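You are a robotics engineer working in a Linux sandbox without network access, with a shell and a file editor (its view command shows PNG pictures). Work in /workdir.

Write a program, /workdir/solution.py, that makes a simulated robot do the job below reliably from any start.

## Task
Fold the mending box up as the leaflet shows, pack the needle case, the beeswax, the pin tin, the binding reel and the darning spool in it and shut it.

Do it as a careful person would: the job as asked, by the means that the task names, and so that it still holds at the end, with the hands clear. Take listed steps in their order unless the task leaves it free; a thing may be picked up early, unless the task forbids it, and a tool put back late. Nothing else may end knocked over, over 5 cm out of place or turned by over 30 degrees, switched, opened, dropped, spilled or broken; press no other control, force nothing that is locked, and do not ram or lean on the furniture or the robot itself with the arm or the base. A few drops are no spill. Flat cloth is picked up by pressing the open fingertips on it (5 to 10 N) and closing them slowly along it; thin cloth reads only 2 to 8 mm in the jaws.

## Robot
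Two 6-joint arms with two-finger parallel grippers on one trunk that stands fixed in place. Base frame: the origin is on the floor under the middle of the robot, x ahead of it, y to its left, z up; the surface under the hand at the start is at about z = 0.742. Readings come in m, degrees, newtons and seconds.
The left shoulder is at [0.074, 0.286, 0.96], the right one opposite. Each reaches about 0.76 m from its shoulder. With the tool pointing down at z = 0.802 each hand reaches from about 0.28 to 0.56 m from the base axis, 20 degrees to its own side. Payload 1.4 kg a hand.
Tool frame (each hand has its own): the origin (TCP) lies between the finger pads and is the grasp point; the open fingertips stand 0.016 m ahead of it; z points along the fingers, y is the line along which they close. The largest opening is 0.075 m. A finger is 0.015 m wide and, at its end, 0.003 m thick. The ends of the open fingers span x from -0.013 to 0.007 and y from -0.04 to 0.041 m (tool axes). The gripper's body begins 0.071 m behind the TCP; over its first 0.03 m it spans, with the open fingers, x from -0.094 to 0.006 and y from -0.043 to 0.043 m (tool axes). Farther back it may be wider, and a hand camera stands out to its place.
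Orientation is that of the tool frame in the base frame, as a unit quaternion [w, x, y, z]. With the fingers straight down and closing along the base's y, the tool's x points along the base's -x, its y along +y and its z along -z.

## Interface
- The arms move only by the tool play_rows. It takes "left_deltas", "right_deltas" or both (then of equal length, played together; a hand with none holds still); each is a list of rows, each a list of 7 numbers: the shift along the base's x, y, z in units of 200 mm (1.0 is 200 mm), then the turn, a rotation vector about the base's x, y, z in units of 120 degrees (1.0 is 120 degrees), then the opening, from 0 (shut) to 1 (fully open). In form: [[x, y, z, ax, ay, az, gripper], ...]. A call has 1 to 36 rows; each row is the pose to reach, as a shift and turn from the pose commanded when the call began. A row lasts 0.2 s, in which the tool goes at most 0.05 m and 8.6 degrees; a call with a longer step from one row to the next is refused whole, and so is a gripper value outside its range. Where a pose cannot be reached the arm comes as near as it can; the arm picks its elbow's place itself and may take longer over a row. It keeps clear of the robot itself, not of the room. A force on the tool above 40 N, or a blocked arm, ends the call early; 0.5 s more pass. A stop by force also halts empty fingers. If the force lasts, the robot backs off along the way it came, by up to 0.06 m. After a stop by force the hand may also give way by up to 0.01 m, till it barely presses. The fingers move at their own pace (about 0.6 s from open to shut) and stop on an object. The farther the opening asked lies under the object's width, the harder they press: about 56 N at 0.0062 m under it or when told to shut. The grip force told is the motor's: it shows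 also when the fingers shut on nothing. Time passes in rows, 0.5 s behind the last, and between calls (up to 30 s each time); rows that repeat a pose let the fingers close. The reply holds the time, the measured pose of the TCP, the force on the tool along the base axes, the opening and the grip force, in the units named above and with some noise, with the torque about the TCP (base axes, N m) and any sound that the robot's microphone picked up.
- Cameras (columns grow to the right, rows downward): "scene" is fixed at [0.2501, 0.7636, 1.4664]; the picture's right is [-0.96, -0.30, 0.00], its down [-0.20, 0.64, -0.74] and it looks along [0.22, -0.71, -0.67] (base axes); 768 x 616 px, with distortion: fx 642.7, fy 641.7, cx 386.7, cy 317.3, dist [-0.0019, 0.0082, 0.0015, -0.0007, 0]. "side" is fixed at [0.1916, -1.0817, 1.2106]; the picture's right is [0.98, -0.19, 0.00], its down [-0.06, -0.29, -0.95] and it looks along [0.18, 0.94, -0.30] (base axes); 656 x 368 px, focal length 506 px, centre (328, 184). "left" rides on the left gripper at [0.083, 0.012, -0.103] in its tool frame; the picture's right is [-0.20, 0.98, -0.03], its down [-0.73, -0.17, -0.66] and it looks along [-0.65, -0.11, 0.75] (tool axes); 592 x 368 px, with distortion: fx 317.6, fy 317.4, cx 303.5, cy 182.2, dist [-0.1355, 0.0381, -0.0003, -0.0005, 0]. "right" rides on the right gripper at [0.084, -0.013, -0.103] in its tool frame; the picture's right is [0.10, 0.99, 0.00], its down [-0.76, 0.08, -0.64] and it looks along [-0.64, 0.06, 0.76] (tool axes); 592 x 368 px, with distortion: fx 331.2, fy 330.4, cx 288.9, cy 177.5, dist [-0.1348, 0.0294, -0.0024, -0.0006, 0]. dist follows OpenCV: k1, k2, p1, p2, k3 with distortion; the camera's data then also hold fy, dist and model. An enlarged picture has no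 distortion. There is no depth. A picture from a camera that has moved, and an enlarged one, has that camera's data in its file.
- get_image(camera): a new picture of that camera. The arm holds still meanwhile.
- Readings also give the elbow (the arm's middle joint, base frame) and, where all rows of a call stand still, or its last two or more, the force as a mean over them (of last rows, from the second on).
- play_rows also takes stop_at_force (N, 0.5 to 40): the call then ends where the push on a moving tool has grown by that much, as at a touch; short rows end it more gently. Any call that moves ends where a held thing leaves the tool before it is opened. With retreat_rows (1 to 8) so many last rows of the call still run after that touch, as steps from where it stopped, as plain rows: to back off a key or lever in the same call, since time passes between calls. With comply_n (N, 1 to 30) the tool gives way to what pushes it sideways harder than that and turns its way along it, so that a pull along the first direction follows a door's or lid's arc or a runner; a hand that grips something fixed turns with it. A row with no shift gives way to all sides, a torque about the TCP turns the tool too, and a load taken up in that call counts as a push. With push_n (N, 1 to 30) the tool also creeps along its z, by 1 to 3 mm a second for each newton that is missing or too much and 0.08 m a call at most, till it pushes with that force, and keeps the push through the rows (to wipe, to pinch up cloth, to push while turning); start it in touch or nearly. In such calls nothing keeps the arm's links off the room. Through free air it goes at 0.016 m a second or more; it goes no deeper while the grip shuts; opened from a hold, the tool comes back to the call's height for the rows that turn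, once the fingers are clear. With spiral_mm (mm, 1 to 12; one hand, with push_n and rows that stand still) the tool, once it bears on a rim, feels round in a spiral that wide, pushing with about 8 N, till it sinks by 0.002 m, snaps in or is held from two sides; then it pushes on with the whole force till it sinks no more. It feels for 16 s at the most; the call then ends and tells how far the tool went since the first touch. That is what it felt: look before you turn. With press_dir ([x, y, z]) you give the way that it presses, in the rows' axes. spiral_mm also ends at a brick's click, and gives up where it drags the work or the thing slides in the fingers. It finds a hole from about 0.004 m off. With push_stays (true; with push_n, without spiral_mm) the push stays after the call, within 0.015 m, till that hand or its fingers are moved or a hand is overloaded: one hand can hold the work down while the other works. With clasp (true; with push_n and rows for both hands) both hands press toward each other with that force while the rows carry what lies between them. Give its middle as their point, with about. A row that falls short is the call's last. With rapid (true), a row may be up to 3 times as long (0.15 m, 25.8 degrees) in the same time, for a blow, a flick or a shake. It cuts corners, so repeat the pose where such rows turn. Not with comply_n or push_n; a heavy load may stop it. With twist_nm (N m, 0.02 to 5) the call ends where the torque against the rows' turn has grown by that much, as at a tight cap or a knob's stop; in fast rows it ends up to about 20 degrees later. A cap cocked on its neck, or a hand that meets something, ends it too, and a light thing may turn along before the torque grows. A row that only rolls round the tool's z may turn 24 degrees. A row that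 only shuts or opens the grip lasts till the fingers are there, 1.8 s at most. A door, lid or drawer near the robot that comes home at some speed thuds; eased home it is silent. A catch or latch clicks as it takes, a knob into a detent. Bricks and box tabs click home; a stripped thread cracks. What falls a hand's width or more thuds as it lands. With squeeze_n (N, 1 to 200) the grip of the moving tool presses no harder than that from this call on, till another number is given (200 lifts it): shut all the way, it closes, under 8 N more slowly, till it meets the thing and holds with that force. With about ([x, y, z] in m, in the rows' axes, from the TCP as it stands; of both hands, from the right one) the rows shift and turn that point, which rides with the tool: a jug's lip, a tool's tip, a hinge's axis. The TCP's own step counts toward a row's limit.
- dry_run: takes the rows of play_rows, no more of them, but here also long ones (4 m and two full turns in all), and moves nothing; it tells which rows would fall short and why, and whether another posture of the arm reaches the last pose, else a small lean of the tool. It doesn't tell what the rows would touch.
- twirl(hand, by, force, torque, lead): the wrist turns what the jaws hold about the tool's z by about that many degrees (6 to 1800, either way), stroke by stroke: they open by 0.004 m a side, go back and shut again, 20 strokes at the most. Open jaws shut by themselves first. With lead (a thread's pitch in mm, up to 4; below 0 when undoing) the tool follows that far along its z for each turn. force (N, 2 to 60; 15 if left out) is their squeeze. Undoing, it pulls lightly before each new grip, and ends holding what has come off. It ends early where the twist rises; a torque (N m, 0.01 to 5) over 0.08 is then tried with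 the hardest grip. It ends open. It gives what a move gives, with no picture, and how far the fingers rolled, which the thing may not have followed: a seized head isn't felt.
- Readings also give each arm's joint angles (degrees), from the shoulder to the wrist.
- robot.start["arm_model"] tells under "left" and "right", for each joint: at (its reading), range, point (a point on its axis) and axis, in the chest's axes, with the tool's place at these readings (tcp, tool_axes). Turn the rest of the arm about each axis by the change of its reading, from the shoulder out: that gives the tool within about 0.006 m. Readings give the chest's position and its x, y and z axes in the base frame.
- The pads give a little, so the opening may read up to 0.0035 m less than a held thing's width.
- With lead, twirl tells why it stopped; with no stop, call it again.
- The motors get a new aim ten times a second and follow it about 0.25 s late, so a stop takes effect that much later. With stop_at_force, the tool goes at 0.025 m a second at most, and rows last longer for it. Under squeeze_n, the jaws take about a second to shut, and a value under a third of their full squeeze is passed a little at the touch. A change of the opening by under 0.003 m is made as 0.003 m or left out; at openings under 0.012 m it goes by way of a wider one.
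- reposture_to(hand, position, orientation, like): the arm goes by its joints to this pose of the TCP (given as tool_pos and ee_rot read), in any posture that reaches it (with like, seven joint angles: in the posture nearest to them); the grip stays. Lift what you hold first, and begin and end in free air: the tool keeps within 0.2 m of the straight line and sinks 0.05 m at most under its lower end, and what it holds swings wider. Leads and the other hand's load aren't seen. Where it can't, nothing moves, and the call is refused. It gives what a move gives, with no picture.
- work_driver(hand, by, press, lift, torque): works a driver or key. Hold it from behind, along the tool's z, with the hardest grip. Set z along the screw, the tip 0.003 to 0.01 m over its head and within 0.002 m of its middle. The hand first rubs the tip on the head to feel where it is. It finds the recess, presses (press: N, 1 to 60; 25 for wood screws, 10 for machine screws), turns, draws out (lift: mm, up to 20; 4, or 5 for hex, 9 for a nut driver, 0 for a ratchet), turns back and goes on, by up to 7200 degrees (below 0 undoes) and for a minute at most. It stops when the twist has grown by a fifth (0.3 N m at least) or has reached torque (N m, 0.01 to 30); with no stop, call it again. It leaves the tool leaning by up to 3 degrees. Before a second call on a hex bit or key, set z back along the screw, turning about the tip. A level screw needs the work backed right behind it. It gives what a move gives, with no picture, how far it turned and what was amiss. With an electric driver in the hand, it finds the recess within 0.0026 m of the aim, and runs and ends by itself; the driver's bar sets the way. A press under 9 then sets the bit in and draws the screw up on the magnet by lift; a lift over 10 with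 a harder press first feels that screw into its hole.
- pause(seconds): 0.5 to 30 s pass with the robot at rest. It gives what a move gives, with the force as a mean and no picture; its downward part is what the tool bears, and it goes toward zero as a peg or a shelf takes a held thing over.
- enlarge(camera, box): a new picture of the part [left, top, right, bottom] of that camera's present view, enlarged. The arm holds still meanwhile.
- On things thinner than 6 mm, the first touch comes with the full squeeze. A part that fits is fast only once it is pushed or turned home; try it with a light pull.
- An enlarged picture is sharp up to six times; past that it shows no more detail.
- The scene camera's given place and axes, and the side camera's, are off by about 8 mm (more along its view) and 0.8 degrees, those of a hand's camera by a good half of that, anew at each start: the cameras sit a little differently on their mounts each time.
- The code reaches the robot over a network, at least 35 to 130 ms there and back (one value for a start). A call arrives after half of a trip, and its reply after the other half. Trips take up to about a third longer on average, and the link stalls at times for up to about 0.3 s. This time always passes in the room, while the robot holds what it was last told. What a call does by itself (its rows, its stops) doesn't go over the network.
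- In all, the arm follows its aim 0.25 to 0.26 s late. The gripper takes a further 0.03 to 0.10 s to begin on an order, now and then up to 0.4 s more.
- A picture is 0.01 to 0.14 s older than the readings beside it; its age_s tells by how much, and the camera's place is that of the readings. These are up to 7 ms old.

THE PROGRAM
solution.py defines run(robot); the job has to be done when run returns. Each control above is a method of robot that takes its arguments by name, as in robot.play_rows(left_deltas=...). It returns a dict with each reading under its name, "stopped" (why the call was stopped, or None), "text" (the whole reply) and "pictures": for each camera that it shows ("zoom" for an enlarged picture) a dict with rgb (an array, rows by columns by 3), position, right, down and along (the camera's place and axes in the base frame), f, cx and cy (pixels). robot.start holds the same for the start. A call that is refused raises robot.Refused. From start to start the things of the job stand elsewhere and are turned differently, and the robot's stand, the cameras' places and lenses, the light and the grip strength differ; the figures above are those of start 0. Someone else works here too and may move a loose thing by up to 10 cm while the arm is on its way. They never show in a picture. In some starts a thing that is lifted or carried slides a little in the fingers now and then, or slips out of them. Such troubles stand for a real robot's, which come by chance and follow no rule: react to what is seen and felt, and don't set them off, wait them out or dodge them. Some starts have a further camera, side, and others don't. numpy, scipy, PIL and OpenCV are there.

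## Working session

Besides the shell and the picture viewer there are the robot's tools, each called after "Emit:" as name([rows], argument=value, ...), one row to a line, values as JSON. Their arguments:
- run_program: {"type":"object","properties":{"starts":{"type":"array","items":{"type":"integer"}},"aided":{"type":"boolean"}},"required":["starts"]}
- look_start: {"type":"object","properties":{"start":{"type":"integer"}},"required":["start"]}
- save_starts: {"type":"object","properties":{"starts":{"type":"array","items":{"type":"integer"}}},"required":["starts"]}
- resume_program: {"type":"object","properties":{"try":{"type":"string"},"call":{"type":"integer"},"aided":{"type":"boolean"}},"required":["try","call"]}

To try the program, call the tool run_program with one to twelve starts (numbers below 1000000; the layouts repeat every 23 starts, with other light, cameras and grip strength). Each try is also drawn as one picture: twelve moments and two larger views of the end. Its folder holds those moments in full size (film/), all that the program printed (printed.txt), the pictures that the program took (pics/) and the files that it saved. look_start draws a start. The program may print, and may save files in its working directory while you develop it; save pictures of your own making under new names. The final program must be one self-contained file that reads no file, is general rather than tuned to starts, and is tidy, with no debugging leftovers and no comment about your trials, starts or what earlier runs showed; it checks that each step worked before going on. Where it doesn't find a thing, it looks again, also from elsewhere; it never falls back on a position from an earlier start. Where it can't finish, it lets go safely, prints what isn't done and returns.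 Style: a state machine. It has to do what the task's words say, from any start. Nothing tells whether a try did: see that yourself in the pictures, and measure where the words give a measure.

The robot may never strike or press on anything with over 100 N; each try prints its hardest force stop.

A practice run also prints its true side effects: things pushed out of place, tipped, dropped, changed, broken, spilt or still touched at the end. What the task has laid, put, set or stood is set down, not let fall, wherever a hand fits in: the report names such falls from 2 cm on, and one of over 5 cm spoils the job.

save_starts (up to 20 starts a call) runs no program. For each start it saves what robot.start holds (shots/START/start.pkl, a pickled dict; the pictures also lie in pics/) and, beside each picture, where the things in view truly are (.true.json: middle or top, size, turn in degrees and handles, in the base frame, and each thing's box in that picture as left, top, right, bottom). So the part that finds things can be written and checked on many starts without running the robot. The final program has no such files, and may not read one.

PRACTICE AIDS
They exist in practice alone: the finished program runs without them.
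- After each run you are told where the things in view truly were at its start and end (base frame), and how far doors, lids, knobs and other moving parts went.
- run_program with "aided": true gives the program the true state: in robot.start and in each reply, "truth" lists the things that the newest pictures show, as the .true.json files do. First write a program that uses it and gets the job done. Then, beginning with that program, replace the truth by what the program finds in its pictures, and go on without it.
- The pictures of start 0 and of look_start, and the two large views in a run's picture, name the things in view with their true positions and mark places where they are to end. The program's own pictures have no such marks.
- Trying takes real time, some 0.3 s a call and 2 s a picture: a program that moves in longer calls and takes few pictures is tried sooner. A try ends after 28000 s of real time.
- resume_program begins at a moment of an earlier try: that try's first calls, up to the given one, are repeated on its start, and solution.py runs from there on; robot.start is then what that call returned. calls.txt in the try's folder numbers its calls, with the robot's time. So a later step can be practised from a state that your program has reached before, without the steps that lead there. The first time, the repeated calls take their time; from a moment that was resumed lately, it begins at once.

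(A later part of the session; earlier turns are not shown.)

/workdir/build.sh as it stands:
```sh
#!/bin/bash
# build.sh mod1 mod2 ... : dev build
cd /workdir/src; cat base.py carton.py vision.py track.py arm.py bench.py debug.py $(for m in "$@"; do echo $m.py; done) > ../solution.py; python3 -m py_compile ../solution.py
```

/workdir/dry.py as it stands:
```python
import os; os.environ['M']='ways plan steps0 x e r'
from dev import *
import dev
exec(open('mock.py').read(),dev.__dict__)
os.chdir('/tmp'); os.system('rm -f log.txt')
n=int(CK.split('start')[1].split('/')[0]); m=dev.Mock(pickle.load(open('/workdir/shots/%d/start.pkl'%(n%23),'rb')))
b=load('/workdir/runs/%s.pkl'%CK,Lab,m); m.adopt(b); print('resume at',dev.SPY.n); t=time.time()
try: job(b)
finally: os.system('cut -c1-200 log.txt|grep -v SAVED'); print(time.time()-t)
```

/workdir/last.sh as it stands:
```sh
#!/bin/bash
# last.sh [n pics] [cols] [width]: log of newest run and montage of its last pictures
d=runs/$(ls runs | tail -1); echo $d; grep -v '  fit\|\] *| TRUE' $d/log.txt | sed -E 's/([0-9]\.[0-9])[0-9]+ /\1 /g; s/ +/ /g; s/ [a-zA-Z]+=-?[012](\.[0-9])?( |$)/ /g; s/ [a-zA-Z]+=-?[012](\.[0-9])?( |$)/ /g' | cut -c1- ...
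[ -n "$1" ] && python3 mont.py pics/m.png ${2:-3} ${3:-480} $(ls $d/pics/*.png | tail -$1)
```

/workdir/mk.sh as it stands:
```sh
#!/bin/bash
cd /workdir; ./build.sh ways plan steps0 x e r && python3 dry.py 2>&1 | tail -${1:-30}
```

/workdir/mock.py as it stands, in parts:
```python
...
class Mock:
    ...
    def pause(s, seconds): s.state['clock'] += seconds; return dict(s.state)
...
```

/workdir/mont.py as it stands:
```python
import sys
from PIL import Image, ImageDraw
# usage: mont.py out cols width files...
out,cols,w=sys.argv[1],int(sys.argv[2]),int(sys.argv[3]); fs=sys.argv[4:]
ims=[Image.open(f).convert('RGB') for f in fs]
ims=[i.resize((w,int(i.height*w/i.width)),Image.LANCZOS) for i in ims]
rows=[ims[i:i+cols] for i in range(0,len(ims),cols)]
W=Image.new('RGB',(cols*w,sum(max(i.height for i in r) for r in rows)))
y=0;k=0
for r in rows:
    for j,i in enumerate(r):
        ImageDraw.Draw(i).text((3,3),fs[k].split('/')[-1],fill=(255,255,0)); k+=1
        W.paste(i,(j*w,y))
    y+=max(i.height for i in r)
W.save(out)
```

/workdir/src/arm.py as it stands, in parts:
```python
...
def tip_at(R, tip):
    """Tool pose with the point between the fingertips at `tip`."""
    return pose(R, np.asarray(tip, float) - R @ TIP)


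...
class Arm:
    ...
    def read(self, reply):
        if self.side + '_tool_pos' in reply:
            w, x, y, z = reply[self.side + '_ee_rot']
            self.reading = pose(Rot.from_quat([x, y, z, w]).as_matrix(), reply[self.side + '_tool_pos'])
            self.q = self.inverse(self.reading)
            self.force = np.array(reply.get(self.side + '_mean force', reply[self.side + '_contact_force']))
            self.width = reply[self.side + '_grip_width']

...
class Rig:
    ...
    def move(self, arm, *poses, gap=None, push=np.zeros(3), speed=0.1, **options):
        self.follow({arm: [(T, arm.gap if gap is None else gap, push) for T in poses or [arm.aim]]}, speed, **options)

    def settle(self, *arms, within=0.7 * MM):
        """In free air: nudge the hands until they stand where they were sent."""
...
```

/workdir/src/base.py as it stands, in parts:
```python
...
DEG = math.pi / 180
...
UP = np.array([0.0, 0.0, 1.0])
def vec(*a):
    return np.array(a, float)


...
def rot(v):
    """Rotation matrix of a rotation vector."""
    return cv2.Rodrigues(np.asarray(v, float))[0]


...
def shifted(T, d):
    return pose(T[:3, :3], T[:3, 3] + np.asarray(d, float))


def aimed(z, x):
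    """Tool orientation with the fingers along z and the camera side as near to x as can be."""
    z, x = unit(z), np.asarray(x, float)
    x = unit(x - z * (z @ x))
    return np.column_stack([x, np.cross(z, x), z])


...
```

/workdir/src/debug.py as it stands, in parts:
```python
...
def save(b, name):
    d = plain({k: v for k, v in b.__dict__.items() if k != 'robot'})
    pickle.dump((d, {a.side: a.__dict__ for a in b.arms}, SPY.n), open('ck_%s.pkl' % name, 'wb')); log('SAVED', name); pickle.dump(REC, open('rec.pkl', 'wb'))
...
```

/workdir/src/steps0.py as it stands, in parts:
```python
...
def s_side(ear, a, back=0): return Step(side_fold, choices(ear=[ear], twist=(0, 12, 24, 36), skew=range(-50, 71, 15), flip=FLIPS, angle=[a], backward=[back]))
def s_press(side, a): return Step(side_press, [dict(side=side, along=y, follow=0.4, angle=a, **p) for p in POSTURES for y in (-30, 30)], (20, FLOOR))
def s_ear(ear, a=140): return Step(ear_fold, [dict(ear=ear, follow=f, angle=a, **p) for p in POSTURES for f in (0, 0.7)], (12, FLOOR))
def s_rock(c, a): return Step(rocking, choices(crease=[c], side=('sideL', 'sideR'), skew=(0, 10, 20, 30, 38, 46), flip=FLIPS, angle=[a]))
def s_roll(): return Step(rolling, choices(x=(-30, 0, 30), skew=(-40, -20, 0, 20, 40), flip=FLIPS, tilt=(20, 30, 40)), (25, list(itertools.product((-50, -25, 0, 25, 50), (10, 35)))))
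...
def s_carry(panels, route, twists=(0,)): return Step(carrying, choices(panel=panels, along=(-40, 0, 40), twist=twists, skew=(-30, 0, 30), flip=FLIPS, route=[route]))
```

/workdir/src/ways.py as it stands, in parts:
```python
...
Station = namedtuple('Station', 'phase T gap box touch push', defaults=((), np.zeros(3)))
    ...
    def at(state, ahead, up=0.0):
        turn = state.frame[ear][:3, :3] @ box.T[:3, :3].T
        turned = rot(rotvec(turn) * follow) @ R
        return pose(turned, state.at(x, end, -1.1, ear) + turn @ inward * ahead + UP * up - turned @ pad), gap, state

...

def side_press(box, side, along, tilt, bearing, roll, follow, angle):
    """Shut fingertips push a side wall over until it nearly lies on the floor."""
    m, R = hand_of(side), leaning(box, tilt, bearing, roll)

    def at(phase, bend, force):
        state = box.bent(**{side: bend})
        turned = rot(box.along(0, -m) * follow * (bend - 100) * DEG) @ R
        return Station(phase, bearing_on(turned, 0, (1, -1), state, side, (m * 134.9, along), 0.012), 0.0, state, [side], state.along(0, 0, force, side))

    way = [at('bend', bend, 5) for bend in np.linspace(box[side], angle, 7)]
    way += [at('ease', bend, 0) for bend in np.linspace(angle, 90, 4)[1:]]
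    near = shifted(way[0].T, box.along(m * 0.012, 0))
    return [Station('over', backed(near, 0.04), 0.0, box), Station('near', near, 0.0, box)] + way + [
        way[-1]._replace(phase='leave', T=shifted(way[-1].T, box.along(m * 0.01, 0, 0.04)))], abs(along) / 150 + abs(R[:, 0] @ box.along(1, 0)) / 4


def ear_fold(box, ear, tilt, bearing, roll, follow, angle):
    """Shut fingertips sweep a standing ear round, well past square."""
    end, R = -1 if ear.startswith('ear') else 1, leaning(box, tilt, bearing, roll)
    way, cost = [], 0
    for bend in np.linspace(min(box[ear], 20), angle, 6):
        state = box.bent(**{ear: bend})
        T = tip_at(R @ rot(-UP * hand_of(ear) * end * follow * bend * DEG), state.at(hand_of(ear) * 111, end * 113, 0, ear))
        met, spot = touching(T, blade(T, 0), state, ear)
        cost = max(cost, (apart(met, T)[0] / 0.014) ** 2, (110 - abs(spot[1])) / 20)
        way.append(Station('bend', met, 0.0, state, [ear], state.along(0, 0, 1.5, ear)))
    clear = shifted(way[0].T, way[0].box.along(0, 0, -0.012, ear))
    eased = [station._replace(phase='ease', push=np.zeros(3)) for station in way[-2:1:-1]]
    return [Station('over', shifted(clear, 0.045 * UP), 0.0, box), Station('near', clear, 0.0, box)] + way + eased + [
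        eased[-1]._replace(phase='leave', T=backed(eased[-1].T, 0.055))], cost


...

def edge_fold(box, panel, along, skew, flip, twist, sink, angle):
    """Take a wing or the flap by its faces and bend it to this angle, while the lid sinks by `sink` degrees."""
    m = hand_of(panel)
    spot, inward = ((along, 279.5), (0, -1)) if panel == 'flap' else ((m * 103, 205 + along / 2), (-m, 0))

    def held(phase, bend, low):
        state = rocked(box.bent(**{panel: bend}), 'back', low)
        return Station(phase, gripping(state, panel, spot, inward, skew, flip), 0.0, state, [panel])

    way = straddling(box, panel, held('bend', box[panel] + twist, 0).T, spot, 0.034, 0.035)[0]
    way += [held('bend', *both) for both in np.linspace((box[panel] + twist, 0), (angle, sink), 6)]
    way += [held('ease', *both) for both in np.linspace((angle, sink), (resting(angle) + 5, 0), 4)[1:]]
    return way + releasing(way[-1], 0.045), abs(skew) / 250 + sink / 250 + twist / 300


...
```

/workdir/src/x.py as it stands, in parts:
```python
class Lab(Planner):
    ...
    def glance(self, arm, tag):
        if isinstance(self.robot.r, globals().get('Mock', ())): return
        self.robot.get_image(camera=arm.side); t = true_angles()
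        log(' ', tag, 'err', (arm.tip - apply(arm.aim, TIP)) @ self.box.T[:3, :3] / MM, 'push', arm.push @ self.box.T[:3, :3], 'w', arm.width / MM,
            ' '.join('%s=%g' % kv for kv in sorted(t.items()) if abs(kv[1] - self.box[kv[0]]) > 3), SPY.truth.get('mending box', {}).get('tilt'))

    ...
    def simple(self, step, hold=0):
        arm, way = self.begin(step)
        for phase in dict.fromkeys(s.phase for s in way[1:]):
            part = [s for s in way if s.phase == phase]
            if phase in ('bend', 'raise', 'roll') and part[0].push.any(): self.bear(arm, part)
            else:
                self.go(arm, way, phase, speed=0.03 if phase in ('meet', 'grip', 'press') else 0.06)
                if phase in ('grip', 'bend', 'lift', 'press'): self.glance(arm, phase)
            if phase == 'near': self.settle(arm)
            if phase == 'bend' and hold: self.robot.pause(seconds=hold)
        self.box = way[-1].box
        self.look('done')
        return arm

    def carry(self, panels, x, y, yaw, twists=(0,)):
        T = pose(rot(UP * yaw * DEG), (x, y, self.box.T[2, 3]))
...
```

Emit:
resume_program(try="030_start18", call=209, aided=true)

```text
start 18: the program ran to its end; ended at 447 s after 75 calls; force stops 0; side effects: pb box is still touched; picture: runs/031_start18/film.png
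truly, at the start (base frame, m): mending box middle [0.409, 0.192, 0.742], turned -49.0 degrees; needle case middle [0.517, -0.211, 0.759], turned -22.0 degrees; mending box inside top [0.41, 0.193, 0.743], turned -49.0 degrees; beeswax middle [0.515, -0.129, 0.759], turned 44.0 degrees; pin tin middle [0.575, -0.125, 0.76], turned -82.0 degrees; binding reel middle [0.665, -0.204, 0.76], turned 62.0 degrees; darning spool middle [0.608, -0.204, 0.763], turned -128.0 degrees; mending box wall top middle [0.316, 0.111, 0.742], turned to -0.0 degrees (shut 90.0, open 0.0); mending box inner wall middle [0.298, 0.095, 0.742], turned to 0.0 degrees (shut 90.0, open 0.0); mending box front wall middle [0.335, 0.127, 0.742], turned to -0.0 degrees (shut 90.0, open 0.0); mending box right front ear middle [0.408, 0.041, 0.742], turned to -0.0 degrees (shut 90.0, open 0.0); mending box left front ear middle [0.259, 0.211, 0.742], turned to -0.0 degrees (shut 90.0, open 0.0); mending box right side middle [0.483, 0.106, 0.742], turned to 0.0 degrees (shut 90.0, open 0.0); mending box left side middle [0.335, 0.277, 0.742], turned to 0.0 degrees (shut 90.0, open 0.0); mending box back wall middle [0.483, 0.256, 0.742], turned to -0.0 degrees (shut 90.0, open 0.0); mending box right back ear middle [0.557, 0.171, 0.742], turned to 0.0 degrees (shut 90.0, open 0.0)
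truly, at the end (base frame, m): mending box middle [0.417, 0.25, 0.742], turned -67.0 degrees; needle case middle [0.517, -0.211, 0.759], turned -22.0 degrees; mending box inside top [0.419, 0.251, 0.743], turned -67.0 degrees; beeswax middle [0.515, -0.129, 0.759], turned 44.0 degrees; pin tin middle [0.575, -0.125, 0.76], turned -82.0 degrees; binding reel middle [0.665, -0.204, 0.76], turned 62.0 degrees; darning spool middle [0.608, -0.204, 0.763], turned -128.0 degrees; mending box front wall middle [0.327, 0.212, 0.742], turned to 0.9 degrees (shut 90.0, open 0.0); mending box wall top middle [0.304, 0.202, 0.743], turned to 0.4 degrees (shut 90.0, open 0.0); mending box right side middle [0.454, 0.166, 0.764], turned to 87.5 degrees (shut 90.0, open 0.0); mending box inner wall middle [0.282, 0.192, 0.744], turned to 0.9 degrees (shut 90.0, open 0.0); mending box right back ear middle [0.545, 0.198, 0.763], turned to -13.4 degrees (shut 90.0, open 0.0); mending box right front ear middle [0.362, 0.124, 0.763], turned to -4.2 degrees (shut 90.0, open 0.0); mending box left side middle [0.382, 0.333, 0.764], turned to 95.0 degrees (shut 90.0, open 0.0); mending box left front ear middle [0.289, 0.312, 0.765], turned to -41.3 degrees (shut 90.0, open 0.0); mending box back wall middle [0.508, 0.289, 0.742], turned to 0.0 degrees (shut 90.0, open 0.0)
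truly, parts that move: mending box wall top turns from 90 (shut) to 0 (open) degrees: -0 at the start, -0.3 to 0.8 on the way, 0.4 at the end; mending box inner wall turns from 90 (shut) to 0 (open) degrees: 0 at the start, 0 to 0.9 on the way, 0.9 at the end; mending box front wall turns from 90 (shut) to 0 (open) degrees: -0 at the start, -0.7 to 1 on the way, 0.9 at the end; mending box right front ear turns from 90 (shut) to 0 (open) degrees: -0 at the start, -30.8 to 74.6 on the way, -4.2 at the end; mending box left front ear turns from 90 (shut) to 0 (open) degrees: -0 at the start, -73 to -0 on the way, -41.3 at the end; mending box right side turns from 90 (shut) to 0 (open) degrees: 0 at the start, 0 to 146.5 on the way, 87.5 at the end; mending box left side turns from 90 (shut) to 0 (open) degrees: 0 at the start, 0 to 158.9 on the way, 95 at the end; mending box back wall turns from 90 (shut) to 0 (open) degrees: -0 at the start, -0.9 to 3.4 on the way, 0 at the end
```

```bash
cd /workdir && N=130 ./last.sh 12 4 400 | grep -v 'grip err\|bend [0-9][0-9]\? err\|bend -\|bend 12. .*ear\|relocate\|carrying' | cut -c1-170
```

```text
runs/031_start18
[209 0s] == side_press left {'side': 'sideL', 'along': -30, 'follow': 0.4, 'angle': 160, 'tilt': 40, 'bearing': 270, 'roll': 270} 0.6 [0. 0. 3.64]
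[226 371s] bend 110 err [0.0 4.7 2.81] push [ 1.5 0. -0.58] w 0.0 sideL=108.4 0
[230 374s] bend 122 err [-2.9 2.7 -0.09] push [ 3.0 0. -1.97] w 0.0 sideL=120 0
[232 375s] bend 135 err [-1.9 9.1 0.25] push [ 2.9 0. -2.98] w 0.0 sideL=134.5 0
[237 379s] bend 147 err [-3.1 2.6 3.43] push [ 4.4 0. -6.96] w 0.0 earL=-20.5 rearL=-21.6 sideL=143.4 0
[242 383s] bend 160 err [-3.7 -2.6 6.2 ] push [ 4.7 0. -13.16] w 0.0 earL=-65.8 rearL=-65.8 sideL=157.4 0
[246 397s] done | TRUE [0.417, 0.25, 0.742] -67.0 0 earL=-41.4 earR=7.2 rearL=-41.4 sideL=95 sideR=85.2 
[246 397s] == side_press left {'side': 'sideR', 'along': 30, 'follow': 0.4, 'angle': 160, 'tilt': 20, 'bearing': 240, 'roll': 270} 0.2 [ -0. -45. 3.64]
[266 422s] bend 110 err [ 3.3 -2.5 -1.13] push [-1.4 -0. -0.54] w 0.0 sideR=105.5 0
[269 424s] bend 122 err [-4.5 -1.8 -3.92] push [-3.2 -0. -2.1 ] w 0.0 sideR=130 0
[271 425s] bend 135 err [-0. -1.7 -0.57] push [-1.7 -0. -1.8 ] w 0.0 sideR=134.1 0
[275 428s] bend 147 err [ 2.0 -1.5 2.17] push [-2.4 0. -3.88] w 0.0 earR=-11.5 rearR=-10.3 sideR=139.1 0
[280 432s] bend 160 err [ 2.1 -1.5 5.55] push [-3.5 -0. -9.73] w 0.0 earR=-30.4 rearR=-27.9 sideR=146.5 0
[284 447s] done | TRUE [0.417, 0.25, 0.742] -67.0 0 earL=-41.3 earR=-4.2 rearR=-13.4 sideL=95 sideR=87.5 
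[284 447s] SAVED sides
[284 447s] ll last):
 File "solution.py", line 1341, in run
 try: job(b)
 ~~~^^^
 File "solution.py", line 1334, in job
 for e in ('earL', 'earR', 'rearL', 'rearR'): b.simple(s_ear(e, 153))
 ~~~~~~~~^^^^^^^^^^^^^^^
 File "solution.py", line 1312, in simple
 arm, way = self.begin(step)
 ~~~~~~~~~~^^^^^^
 File "solution.py", line 1280, in begin
 if plan is None: raise Stuck('no plan for ' + step.script.__name__)
 ^^^^^^^^^^^^^^^^^^^^^^^^^^^^^^^^^^^^^^^^^^^^^^^^^^
<run_path>.Stuck: no plan for ear_fold
```

```bash
cd /workdir
python3 - <<'E'
s=open('src/ways.py').read()
a=s.index("def side_press("); b=s.index("def ear_fold(")
open('old/side_press.py','w').write(s[a:b])
s=s[:a]+s[b:]
open('src/ways.py','w').write(s)
s=open('src/steps0.py').read()
s='\n'.join(l for l in s.split('\n') if not l.startswith('def s_press'))
open('src/steps0.py','w').write(s)
E
cat > src/e.py <<'E'

CK = '030_start18/ck_earR'
def job(b):
    for e in ('earL', 'earR', 'rearL', 'rearR'): b.simple(s_ear(e, 153), 8)
    save(b, 'ears')
    b.simple(s_rock('front', 65)); save(b, 'front')
    for e in ('sideL', 'sideR'): b.simple(s_carry([e], [], [95 - b.box[e]]), 5)
    save(b, 'square')
    b.simple(s_roll()); save(b, 'roll')
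E
sed -i "s/if phase == 'bend' and hold/if phase in ('bend', 'carry') and hold/" src/x.py
./mk.sh 3 | cut -c1-150
```

```text
[326 261s] == rolling right {'x': 30, 'skew': -20, 'flip': 1, 'tilt': 20} -0.06 [-25.     35.      4.793]
resume at 209
12.126446962356567
```

Emit:
resume_program(try="030_start18", call=209, aided=true)

```text
start 18: the program ran to its end; ended at 690 s after 238 calls; force stops 0; side effects: pb box is still touched; picture: runs/032_start18/film.png
truly, at the start (base frame, m): mending box middle [0.409, 0.192, 0.742], turned -49.0 degrees; needle case middle [0.517, -0.211, 0.759], turned -22.0 degrees; mending box inside top [0.41, 0.193, 0.743], turned -49.0 degrees; beeswax middle [0.515, -0.129, 0.759], turned 44.0 degrees; pin tin middle [0.575, -0.125, 0.76], turned -82.0 degrees; binding reel middle [0.665, -0.204, 0.76], turned 62.0 degrees; darning spool middle [0.608, -0.204, 0.763], turned -128.0 degrees; mending box wall top middle [0.316, 0.111, 0.742], turned to -0.0 degrees (shut 90.0, open 0.0); mending box inner wall middle [0.298, 0.095, 0.742], turned to 0.0 degrees (shut 90.0, open 0.0); mending box front wall middle [0.335, 0.127, 0.742], turned to -0.0 degrees (shut 90.0, open 0.0); mending box right front ear middle [0.408, 0.041, 0.742], turned to -0.0 degrees (shut 90.0, open 0.0); mending box left front ear middle [0.259, 0.211, 0.742], turned to -0.0 degrees (shut 90.0, open 0.0); mending box right side middle [0.483, 0.106, 0.742], turned to 0.0 degrees (shut 90.0, open 0.0); mending box left side middle [0.335, 0.277, 0.742], turned to 0.0 degrees (shut 90.0, open 0.0); mending box back wall middle [0.483, 0.256, 0.742], turned to -0.0 degrees (shut 90.0, open 0.0); mending box right back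 ear middle [0.557, 0.171, 0.742], turned to 0.0 degrees (shut 90.0, open 0.0)
truly, at the end (base frame, m): mending box middle [0.418, 0.198, 0.742], turned 2.0 degrees; needle case middle [0.517, -0.211, 0.759], turned -22.0 degrees; mending box inside top [0.418, 0.2, 0.743], turned 2.0 degrees; beeswax middle [0.515, -0.129, 0.759], turned 44.0 degrees; pin tin middle [0.575, -0.125, 0.76], turned -82.0 degrees; binding reel middle [0.665, -0.204, 0.76], turned 62.0 degrees; darning spool middle [0.608, -0.204, 0.763], turned -128.0 degrees; mending box left front ear middle [0.356, 0.123, 0.764], turned to 89.6 degrees (shut 90.0, open 0.0); mending box wall top middle [0.421, 0.125, 0.786], turned to 69.8 degrees (shut 90.0, open 0.0); mending box back wall middle [0.414, 0.297, 0.742], turned to 0.0 degrees (shut 90.0, open 0.0); mending box right back ear middle [0.483, 0.273, 0.764], turned to 92.4 degrees (shut 90.0, open 0.0); mending box inner wall middle [0.421, 0.129, 0.766], turned to 108.1 degrees (shut 90.0, open 0.0); mending box front wall middle [0.421, 0.122, 0.764], turned to 89.7 degrees (shut 90.0, open 0.0); mending box left back ear middle [0.347, 0.269, 0.764], turned to 90.4 degrees (shut 90.0, open 0.0); mending box right side middle [0.51, 0.202, 0.764], turned to 88.1 degrees (shut 90.0, open 0.0); mending box left side middle [0.326, 0.195, 0.764], turned to 88.1 degrees (shut 90.0, open 0.0)
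truly, parts that move: mending box wall top turns from 90 (shut) to 0 (open) degrees: -0 at the start, -0 to 98 on the way, 69.8 at the end; mending box inner wall turns from 90 (shut) to 0 (open) degrees: 0 at the start, 0 to 110.4 on the way, 108.1 at the end; mending box front wall turns from 90 (shut) to 0 (open) degrees: -0 at the start, -0 to 90.7 on the way, 89.7 at the end; mending box right front ear turns from 90 (shut) to 0 (open) degrees: -0 at the start, -0 to 148.8 on the way, 89.6 at the end; mending box left front ear turns from 90 (shut) to 0 (open) degrees: -0 at the start, -8.8 to 146.4 on the way, 89.6 at the end; mending box right side turns from 90 (shut) to 0 (open) degrees: 0 at the start, 0 to 92.2 on the way, 88.1 at the end; mending box left side turns from 90 (shut) to 0 (open) degrees: 0 at the start, 0 to 92.6 on the way, 88.1 at the end; mending box back wall turns from 90 (shut) to 0 (open) degrees: -0 at the start, -1.3 to 0.4 on the way, 0 at the end
```

```bash
cd /workdir && N=130 ./last.sh 12 4 400 | grep -v 'bend [0-9][0-9]\? err\|bend -\|bend 12. .*ear\|relocate' | cut -c1-170
```

```text
runs/032_start18
[209 0s] == carrying left {'panel': 'sideL', 'along': -40, 'twist': 0, 'skew': 0, 'flip': -1} 1.0 None
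[218 360s] grip err [-0.6 -0.1 -0.91] push [0. 0. 0.] w 2.3 0
[222 364s] done | TRUE [0.453, 0.252, 0.742] -29.0 0 earL=-8.8 earR=7.2 rearL=3.7 sideL=85.5 sideR=85.2 
[222 364s] == ear_fold right {'ear': 'earL', 'follow': 0, 'angle': 153, 'tilt': 40, 'bearing': 0, 'roll': 270} 0.4 [ 0. 45. 1.2]
[245 392s] bend 153 err [0.3 0.3 2.67] push [-0.5 0.2 -0.04] w 0.0 earL=146.4 sideL=80.4 0
[249 404s] done | TRUE [0.453, 0.252, 0.742] -29.0 0 earL=86.9 rearL=3.7 rearR=-4.1 sideL=80.4 sideR=85.2 
[249 404s] == ear_fold right {'ear': 'earR', 'follow': 0, 'angle': 153, 'tilt': 40, 'bearing': 0, 'roll': 270} 0.5 [-60. 0. 1.2]
[275 437s] bend 153 err [ 2.3 -1.7 0.24] push [ 0.1 0.0 -0.01] w 0.0 earR=148.8 sideR=78.1 0
[279 449s] done | TRUE [0.453, 0.252, 0.742] -29.0 0 earL=86.9 earR=88.3 rearL=3.7 sideL=80.4 sideR=78.1 
[279 449s] == ear_fold left {'ear': 'rearL', 'follow': 0.7, 'angle': 153, 'tilt': 20, 'bearing': 240, 'roll': 315} 0.4 [ -0. -45. 4.41]
[303 484s] bend 153 err [-1.3 2.4 0.32] push [-0.7 -0.3 -0.12] w 0.0 rearL=152.8 0
[307 497s] done | TRUE [0.453, 0.251, 0.742] -29.0 0 earL=86.8 earR=88.3 rearL=90.7 sideL=77.5 sideR=78.1 
[307 497s] == carrying left {'panel': 'sideL', 'along': 0, 'twist': 0, 'skew': 0, 'flip': -1} 1.0 None
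[319 520s] grip err [ 0.2 0.2 -0.06] push [0. 0. 0.] w 2.3 0
[323 526s] done | TRUE [0.416, 0.199, 0.742] 1.0 0 earL=86.8 earR=88.3 rearL=90.6 sideL=77.3 
[323 526s] == ear_fold left {'ear': 'rearR', 'follow': 0, 'angle': 153, 'tilt': 20, 'bearing': 180, 'roll': 270} 0.2 [-60. 45. 4.62]
[347 556s] bend 153 err [6.7 3.2 3.62] push [ 1.3 -0.6 -0.28] w 0.0 rearR=156.1 0
[351 568s] done | TRUE [0.416, 0.199, 0.742] 1.0 0 earL=86.8 rearL=90.6 rearR=92.6 sideL=77.3 sideR=75.1 
[351 568s] SAVED ears
[351 568s] == rocking left {'crease': 'front', 'side': 'sideL', 'skew': 20, 'flip': 1, 'angle': 65} 1.0 None
[365 593s] grip err [ 2.1 -1.9 1.53] push [0. 0. 0.] w 2.3 0
[367 596s] bend err [ 3.6 -4.2 5.2 ] push [0. 0. 0.] w 2.3 front=56 top=5 64
[371 602s] done | TRUE [0.419, 0.2, 0.742] 1.0 0 earL=85.9 earR=87.4 front=25.3 rearL=90.6 rearR=92.6 sideL=76.9 
[371 602s] SAVED front
[371 602s] == carrying left {'panel': 'sideL', 'along': -40, 'twist': 18.099999999999994, 'skew': 0, 'flip': 1} 0.8 None
[377 610s] grip err [1.6 0.5 0.39] push [0. 0. 0.] w 2.3 sideL=92.2 0
[382 619s] done | TRUE [0.422, 0.2, 0.742] 2.0 0 earL=86.9 earR=87.3 front=24.4 rearL=90.6 sideL=86.8 sideR=75.1 
[382 619s] == carrying left {'panel': 'sideR', 'along': -40, 'twist': 19.900000000000006, 'skew': 0, 'flip': 1} 0.8 None
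[392 634s] grip err [-2.5 -1.4 4. ] push [0. 0. 0.] w 2.3 sideR=92.2 1
[397 644s] done | TRUE [0.418, 0.198, 0.742] 2.0 0 earL=86.7 earR=88.3 front=24.2 rearR=92.4 sideL=86.6 sideR=85.6 
[397 644s] SAVED square
[397 644s] == rolling right {'x': 0, 'skew': -40, 'flip': -1, 'tilt': 30} 0.4 [25. 35. 4.62]
[409 662s] raise 37 err [ 3.3 -1.3 8.66] push [-0. 1.2 1.58] w 12.9 front=30.1 0
[412 665s] raise 59 err [ 8.5 -1.0 10.75] push [-0. 1.1 0.67] w 25.8 front=49.3 top=5 0
[415 667s] raise 81 err [2.4 2.2 8.88] push [-0. 2.3 0.34] w 44.5 front=70.1 inner=5.7 top=6.8 0
[417 669s] raise 103 err [2.2 1.6 8.2 ] push [-0. 1.5 -0.37] w 44.5 front=89.2 inner=5.7 top=6.8 0
[419 670s] roll 119 err [1.5 5.5 7.79] push [-0. 4.3 -2.42] w 44.5 earL=90.2 front=90.7 inner=12.6 top=15.2 0
[421 671s] roll 134 err [0.1 2.9 6.49] push [-0. 3.4 -3.31] w 44.5 earL=90.2 front=90.7 inner=13.1 top=25.6 0
[424 673s] roll 149 err [-0.5 4.9 5.04] push [-0. 3.1 -5.23] w 44.5 earL=91.1 earR=92 front=90.7 inner=13.1 top=41.6 0
[427 675s] roll 164 err [-1.5 3.5 1.61] push [-0. 2.0 -7.14] w 44.8 earL=92.6 earR=93.9 front=90.7 inner=12.9 top=59.4 0
[429 676s] roll 179 err [-4.7 -4.0 -7.38] push [-0. 0.1 -7.56] w 44.8 earL=91.3 earR=92.4 front=88.6 inner=11.7 sideR=89.3 top=92.5 0
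[431 678s] roll 194 err [-2.2 -7.6 -2.42] push [ 0. -1.0 -5.78] w 44.8 earL=90.4 front=88 inner=13.4 sideR=90.1 top=97.1 0
[433 679s] roll 207 err [-1.8 -4.3 3.24] push [ 0. -1.1 -4.88] w 41.0 earL=90.3 front=88.2 inner=14.2 sideR=90.1 top=97.8 0
[436 680s] roll 220 err [-1.6 0.1 2.77] push [ 0. -1.1 -6.78] w 37.2 front=88.5 inner=25.2 sideR=90.1 top=98 0
[438 682s] roll 232 err [-2.9 4.4 -1.57] push [ 0. 0. -7.51] w 33.4 front=88.6 inner=39.5 sideR=90.1 top=97.7 0
[440 683s] roll 244 err [-4.0 5.0 -3.9 ] push [ 0. 0. -7.15] w 27.7 front=88.6 inner=51.4 sideR=90.1 top=97.7 0
[442 685s] roll 256 err [-2.4 4.5 -2.15] push [ 0. 0. -6.25] w 21.7 front=88.5 inner=61.5 sideR=90.1 top=96.5 0
[444 686s] press err [-1.3 0.5 -0.13] push [0. 0. 0.] w 8.7 front=89.9 inner=110.4 top=69.7 0
[447 690s] done | TRUE [0.418, 0.198, 0.742] 2.0 0 earL=89.6 front=89.7 inner=108.1 rearL=90.4 rearR=92.4 sideL=88.1 sideR=88.1 top=69.8
[447 690s] SAVED roll
```

View /workdir/pics/m.png

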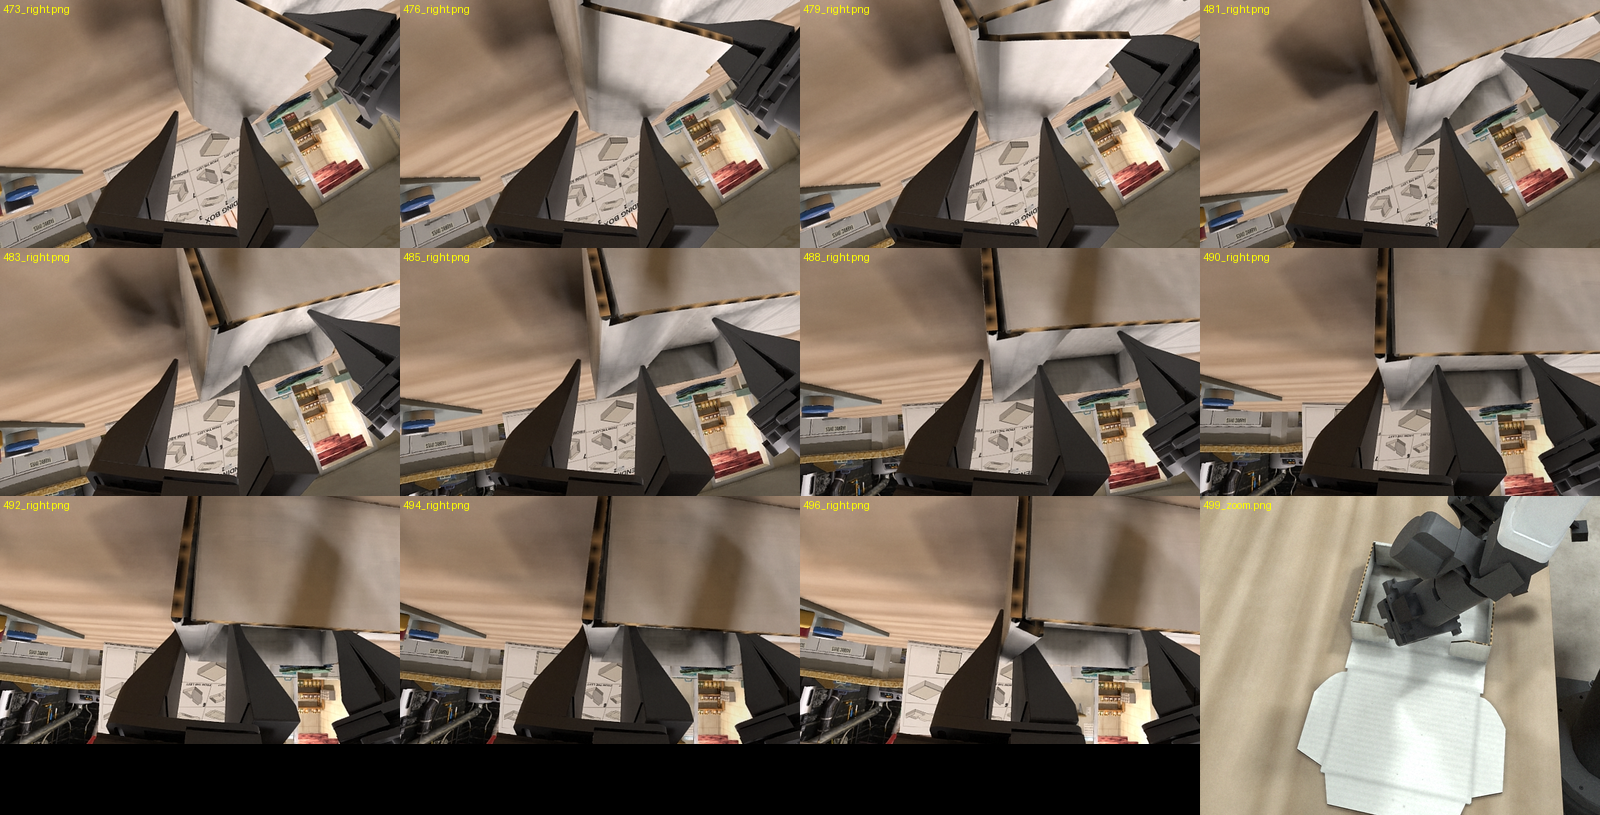

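```bash
cd /workdir
python3 - <<'E'
s=open('src/ways.py').read()
b=s.index("def edge_fold(")
s=s[:b]+'''def seating(box, x, skew, flip):
    """Shut fingertips press on the double wall from above, which sends its tabs home."""
    R = box.T[:3, :3] @ rot(vec(0, skew * DEG, 0)) @ aimed(-UP, (0, flip, 0))
    T, touch = tip_at(R, box.at(x, -72, 46)), ['front', 'top', 'inner', 'earL', 'earR']
    over = Station('over', shifted(T, 0.04 * UP), 0.0, box)
    return [over, Station('near', shifted(T, 0.008 * UP), 0.0, box, touch), Station('press', T, 0.0, box, touch, -18 * UP),
            Station('ease', T, 0.0, box, touch), over._replace(phase='leave')], abs(skew) / 100 + abs(x) / 200


'''+s[b:]
open('src/ways.py','w').write(s)
E
echo "def s_seat(): return Step(seating, choices(x=(-30, 0, 30), skew=(-30, -15, 0, 15, 30), flip=FLIPS))" >> src/steps0.py
cat > src/e.py <<'E'

CK = '032_start18/ck_roll'
def job(b):
    b.simple(s_seat()); save(b, 'seat')
    b.simple(s_rock('back', 90), 10); save(b, 'back')
E
./mk.sh 8 | cut -c1-150
```

```text
[447 0s] == seating left {'x': 0, 'skew': 0, 'flip': 1} 1.0 None
[455 20s] relocate 0.36 0.25 -20
[455 20s] == carrying left {'panel': 'front', 'along': -40, 'twist': 0, 'skew': 0, 'flip': 1} 1.0 None
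[462 33s] == rocking left {'crease': 'back', 'side': 'sideL', 'skew': 38, 'flip': -1, 'angle': 90} 0.62 None
resume at 447
0.9609980583190918
```

Emit:
resume_program(try="032_start18", call=447, aided=true)

```text
start 18: the program ran to its end; ended at 712 s after 12 calls; force stops 0; side effects: none; picture: runs/033_start18/film.png
truly, at the start (base frame, m): mending box middle [0.409, 0.192, 0.742], turned -49.0 degrees; needle case middle [0.517, -0.211, 0.759], turned -22.0 degrees; mending box inside top [0.41, 0.193, 0.743], turned -49.0 degrees; beeswax middle [0.515, -0.129, 0.759], turned 44.0 degrees; pin tin middle [0.575, -0.125, 0.76], turned -82.0 degrees; binding reel middle [0.665, -0.204, 0.76], turned 62.0 degrees; darning spool middle [0.608, -0.204, 0.763], turned -128.0 degrees; mending box wall top middle [0.316, 0.111, 0.742], turned to -0.0 degrees (shut 90.0, open 0.0); mending box inner wall middle [0.298, 0.095, 0.742], turned to 0.0 degrees (shut 90.0, open 0.0); mending box front wall middle [0.335, 0.127, 0.742], turned to -0.0 degrees (shut 90.0, open 0.0); mending box right front ear middle [0.408, 0.041, 0.742], turned to -0.0 degrees (shut 90.0, open 0.0); mending box left front ear middle [0.259, 0.211, 0.742], turned to -0.0 degrees (shut 90.0, open 0.0); mending box right side middle [0.483, 0.106, 0.742], turned to 0.0 degrees (shut 90.0, open 0.0); mending box left side middle [0.335, 0.277, 0.742], turned to 0.0 degrees (shut 90.0, open 0.0); mending box back wall middle [0.483, 0.256, 0.742], turned to -0.0 degrees (shut 90.0, open 0.0); mending box right back ear middle [0.557, 0.171, 0.742], turned to 0.0 degrees (shut 90.0, open 0.0)
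truly, at the end (base frame, m): mending box middle [0.418, 0.198, 0.742], turned 2.0 degrees; needle case middle [0.517, -0.211, 0.759], turned -22.0 degrees; mending box inside top [0.418, 0.2, 0.744], turned 2.0 degrees; beeswax middle [0.515, -0.129, 0.759], turned 44.0 degrees; pin tin middle [0.575, -0.125, 0.76], turned -82.0 degrees; binding reel middle [0.665, -0.204, 0.76], turned 62.0 degrees; darning spool middle [0.608, -0.204, 0.763], turned -128.0 degrees; mending box inner wall middle [0.422, 0.118, 0.787], turned to 62.8 degrees (shut 90.0, open 0.0); mending box wall top middle [0.422, 0.096, 0.779], turned to 53.9 degrees (shut 90.0, open 0.0); mending box front wall middle [0.422, 0.108, 0.759], turned to 51.6 degrees (shut 90.0, open 0.0); mending box right front ear middle [0.487, 0.127, 0.766], turned to 88.4 degrees (shut 90.0, open 0.0); mending box left front ear middle [0.356, 0.121, 0.765], turned to 86.9 degrees (shut 90.0, open 0.0); mending box right side middle [0.511, 0.202, 0.764], turned to 85.6 degrees (shut 90.0, open 0.0); mending box left side middle [0.326, 0.195, 0.764], turned to 86.8 degrees (shut 90.0, open 0.0); mending box right back ear middle [0.484, 0.273, 0.765], turned to 92.4 degrees (shut 90.0, open 0.0); mending box left back ear middle [0.347, 0.269, 0.765], turned to 90.4 degrees (shut 90.0, open 0.0)
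truly, parts that move: mending box wall top turns from 90 (shut) to 0 (open) degrees: -0 at the start, -0 to 98 on the way, 53.9 at the end; mending box inner wall turns from 90 (shut) to 0 (open) degrees: 0 at the start, 0 to 110.4 on the way, 62.8 at the end; mending box front wall turns from 90 (shut) to 0 (open) degrees: -0 at the start, -0 to 90.7 on the way, 51.6 at the end; mending box right front ear turns from 90 (shut) to 0 (open) degrees: -0 at the start, -0 to 148.8 on the way, 88.4 at the end; mending box left front ear turns from 90 (shut) to 0 (open) degrees: -0 at the start, -8.8 to 146.4 on the way, 86.9 at the end; mending box right side turns from 90 (shut) to 0 (open) degrees: 0 at the start, 0 to 92.2 on the way, 85.6 at the end; mending box left side turns from 90 (shut) to 0 (open) degrees: 0 at the start, 0 to 92.6 on the way, 86.8 at the end; mending box back wall turns from 90 (shut) to 0 (open) degrees: -0 at the start, -1.3 to 0.4 on the way, -0 at the end
```

```bash
cd /workdir && N=130 ./last.sh 8 4 450 | cut -c1-170
```

```text
runs/033_start18
[447 0s] == seating left {'x': 0, 'skew': 0, 'flip': 1} 1.0 None
[456 708s] press err [-2.9 -0.3 -2.22] push [ 0. 0. -18.] w 0.0 inner=69.7 sideL=90.3 sideR=90.2 0
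[459 712s] done | TRUE [0.418, 0.198, 0.742] 2.0 0 earL=86.9 earR=88.4 front=51.6 inner=62.8 rearL=90.4 rearR=92.4 sideL=86.8 sideR=85.6 top=53.9
[459 712s] SAVED seat
[459 712s] Traceback (most recent call last):
 File "solution.py", line 1330, in run
 try: job(b)
 ~~~^^^
 File "solution.py", line 1326, in job
 b.simple(s_rock('back', 90), 10); save(b, 'back')
 ~~~~~~~~^^^^^^^^^^^^^^^^^^^^^^^^
 File "solution.py", line 1305, in simple
 arm, way = self.begin(step)
 ~~~~~~~~~~^^^^^^
 File "solution.py", line 1273, in begin
 if plan is None: raise Stuck('no plan for ' + step.script.__name__)
 ^^^^^^^^^^^^^^^^^^^^^^^^^^^^^^^^^^^^^^^^^^^^^^^^^^
<run_path>.Stuck: no plan for rocking
```

```bash
cd /workdir && grep TRUE runs/033_start18/log.txt | cut -c1-220; python3 mont.py pics/m.png 4 480 $(ls runs/033_start18/film/*.png | head -8)
```

```text
[452 704s]  | TRUE [0.418, 0.198, 0.742] 2.0 0 earL=86.9 earR=87.6 front=51.6 inner=62.8 rearL=90.4 rearR=92.4 sideL=86.8 sideR=85.6 top=53.8
[459 712s] done | TRUE [0.418, 0.198, 0.742] 2.0 0 earL=86.9 earR=88.4 front=51.6 inner=62.8 rearL=90.4 rearR=92.4 sideL=86.8 sideR=85.6 top=53.9
```

View /workdir/pics/m.png

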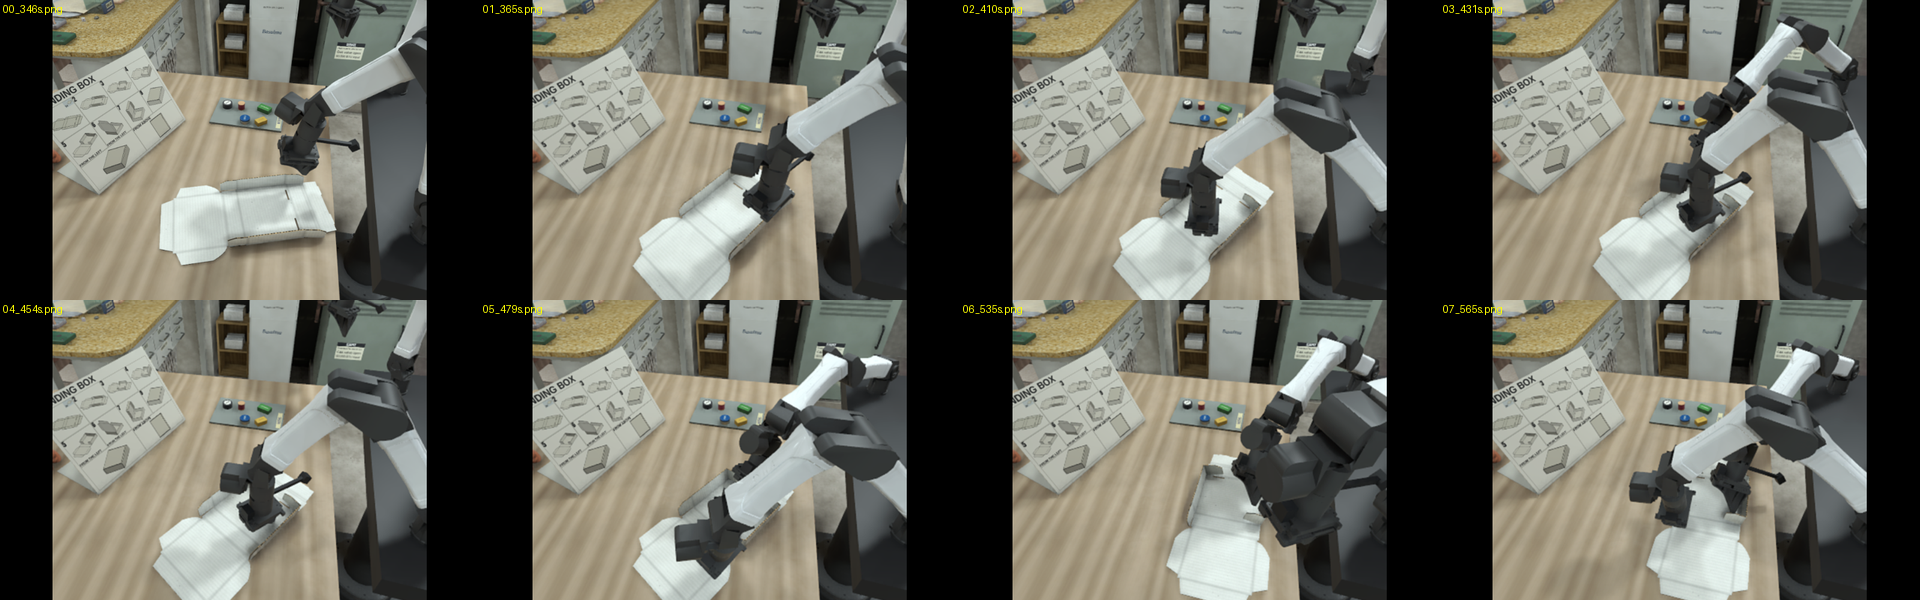

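```bash
cd /workdir && python3 - <<'E'
s=open('src/x.py').read()
s=s.replace("""            if phase == 'near': self.settle(arm)
""","""            if phase == 'near': self.settle(arm)
            if phase == 'press' and step.script is rolling:
                for n in (25, 12):
                    self.move(arm, squeeze_n=n); self.robot.pause(seconds=1); self.glance(arm, 'sq %d' % n)
                self.move(arm, shifted(arm.aim, -0.003 * UP), push=-8 * UP); self.robot.pause(seconds=1); self.glance(arm, 'down')
                self.move(arm, squeeze_n=200); self.glance(arm, 'hard')
""")
open('src/x.py','w').write(s)
E
cat > src/e.py <<'E'

CK = '032_start18/ck_square'
def job(b):
    b.simple(s_roll()); save(b, 'roll')
    b.simple(s_rock('back', 90), 10); save(b, 'back')
E
./mk.sh 3 | cut -c1-150
```

```text
[437 58s] == rocking left {'crease': 'back', 'side': 'sideL', 'skew': 46, 'flip': -1, 'angle': 90} 0.53 None
resume at 397
1.6989781856536865
```

Emit:
resume_program(try="032_start18", call=397, aided=true)

```text
start 18: the program ran to its end; ended at 711 s after 63 calls; force stops 0; side effects: none; picture: runs/034_start18/film.png
truly, at the start (base frame, m): mending box middle [0.409, 0.192, 0.742], turned -49.0 degrees; needle case middle [0.517, -0.211, 0.759], turned -22.0 degrees; mending box inside top [0.41, 0.193, 0.743], turned -49.0 degrees; beeswax middle [0.515, -0.129, 0.759], turned 44.0 degrees; pin tin middle [0.575, -0.125, 0.76], turned -82.0 degrees; binding reel middle [0.665, -0.204, 0.76], turned 62.0 degrees; darning spool middle [0.608, -0.204, 0.763], turned -128.0 degrees; mending box wall top middle [0.316, 0.111, 0.742], turned to -0.0 degrees (shut 90.0, open 0.0); mending box inner wall middle [0.298,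 0.095, 0.742], turned to 0.0 degrees (shut 90.0, open 0.0); mending box front wall middle [0.335, 0.127, 0.742], turned to -0.0 degrees (shut 90.0, open 0.0); mending box right front ear middle [0.408, 0.041, 0.742], turned to -0.0 degrees (shut 90.0, open 0.0); mending box left front ear middle [0.259, 0.211, 0.742], turned to -0.0 degrees (shut 90.0, open 0.0); mending box right side middle [0.483, 0.106, 0.742], turned to 0.0 degrees (shut 90.0, open 0.0); mending box left side middle [0.335, 0.277, 0.742], turned to 0.0 degrees (shut 90.0, open 0.0); mending box back wall middle [0.483, 0.256, 0.742], turned to -0.0 degrees (shut 90.0, open 0.0); mending box right back ear middle [0.557, 0.171, 0.742], turned to 0.0 degrees (shut 90.0, open 0.0)
truly, at the end (base frame, m): mending box middle [0.418, 0.198, 0.742], turned 2.0 degrees; needle case middle [0.517, -0.211, 0.759], turned -22.0 degrees; mending box inside top [0.418, 0.2, 0.744], turned 2.0 degrees; beeswax middle [0.515, -0.129, 0.759], turned 44.0 degrees; pin tin middle [0.575, -0.125, 0.76], turned -82.0 degrees; binding reel middle [0.665, -0.204, 0.76], turned 62.0 degrees; darning spool middle [0.608, -0.204, 0.763], turned -128.0 degrees; mending box inner wall middle [0.421, 0.118, 0.786], turned to 63.3 degrees (shut 90.0, open 0.0); mending box wall top middle [0.422, 0.096, 0.779], turned to 53.9 degrees (shut 90.0, open 0.0); mending box left front ear middle [0.356, 0.121, 0.765], turned to 86.9 degrees (shut 90.0, open 0.0); mending box front wall middle [0.422, 0.109, 0.759], turned to 52.2 degrees (shut 90.0, open 0.0); mending box left side middle [0.325, 0.195, 0.764], turned to 86.8 degrees (shut 90.0, open 0.0); mending box right front ear middle [0.487, 0.127, 0.766], turned to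 87.6 degrees (shut 90.0, open 0.0); mending box left back ear middle [0.347, 0.269, 0.765], turned to 90.4 degrees (shut 90.0, open 0.0); mending box right side middle [0.511, 0.202, 0.764], turned to 85.6 degrees (shut 90.0, open 0.0); mending box right back ear middle [0.484, 0.273, 0.765], turned to 92.4 degrees (shut 90.0, open 0.0)
truly, parts that move: mending box wall top turns from 90 (shut) to 0 (open) degrees: -0 at the start, -0 to 98.5 on the way, 53.9 at the end; mending box inner wall turns from 90 (shut) to 0 (open) degrees: 0 at the start, 0 to 108.9 on the way, 63.3 at the end; mending box front wall turns from 90 (shut) to 0 (open) degrees: -0 at the start, -0 to 90.7 on the way, 52.2 at the end; mending box right front ear turns from 90 (shut) to 0 (open) degrees: -0 at the start, -0 to 148.8 on the way, 87.6 at the end; mending box left front ear turns from 90 (shut) to 0 (open) degrees: -0 at the start, -8.8 to 146.4 on the way, 86.9 at the end; mending box right side turns from 90 (shut) to 0 (open) degrees: 0 at the start, 0 to 92.2 on the way, 85.6 at the end; mending box left side turns from 90 (shut) to 0 (open) degrees: 0 at the start, 0 to 92.6 on the way, 86.8 at the end; mending box back wall turns from 90 (shut) to 0 (open) degrees: -0 at the start, -1.3 to 0.4 on the way, -0 at the end
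```

```bash
cd /workdir && N=22 ./last.sh 8 4 450 | cut -c1-170
```

```text
runs/034_start18
[439 683s] roll 256 err [-3.0 6.5 -4.89] push [ 0. 0. -4.93] w 23.6 front=89.5 inner=59.2 sideR=90.4 top=97.1 0
[441 684s] press err [-0.5 -0.3 -2.67] push [0. 0. 0.] w 8.4 front=89.9 inner=108.9 top=71.3 0
[444 687s] sq 25 err [-1.5 0.4 -3.09] push [0. 0. 0.] w 8.7 front=89.9 inner=108.8 top=71.3 0
[447 690s] sq 12 err [-1.5 0.4 -3.09] push [0. 0. 0.] w 9.1 front=89.9 inner=108.8 top=71.3 0
[450 693s] down err [-2.6 0.0 -2.91] push [ 0. 0. -8.] w 9.1 front=89.9 inner=108.1 top=72 0
[452 695s] hard err [-1.8 0.5 -0.7 ] push [0. 0. 0.] w 8.4 front=89.9 inner=108.1 top=72.1 0
[455 699s] done | TRUE [0.418, 0.198, 0.742] 2.0 0 earL=89.6 front=89.7 inner=108.1 rearL=90.4 rearR=92.4 sideL=88.2 sideR=88.2 top=69.8
[455 699s] SAVED roll
[455 699s] relocate 0.3 0.2 -20
[455 699s] == carrying left {'panel': 'front', 'along': -40, 'twist': 0, 'skew': 0, 'flip': 1} 1.0 None
[460 711s] , 'grip', 'press') else 0.06)
 ~~~~~~~^^^^^^^^^^^^^^^^^^^^^^^^^^^^^^^^^^^^^^^^^^^^^^^^^^^^^^^^^^^^^^^^^^^^^^^^^^^^^
 File "solution.py", line 1289, in go
 self.follow({arm: [(s.T, s.gap, s.push) for s in way if s.phase in phases]}, speed)
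 ~~~~~~~~~~~^^^^^^^^^^^^^^^^^^^^^^^^^^^^^^^^^^^^^^^^^^^^^^^^^^^^^^^^^^^^^^^^^^^^^^^^
 File "solution.py", line 630, in follow
 self.play(self.trace(paths), speed, **options)
 ~~~~~~~~~~^^^^^^^
 File "solution.py", line 625, in trace
 raise Stuck('the %s hand cannot reach' % arm.side)
<run_path>.Stuck: the left hand cannot reach
```

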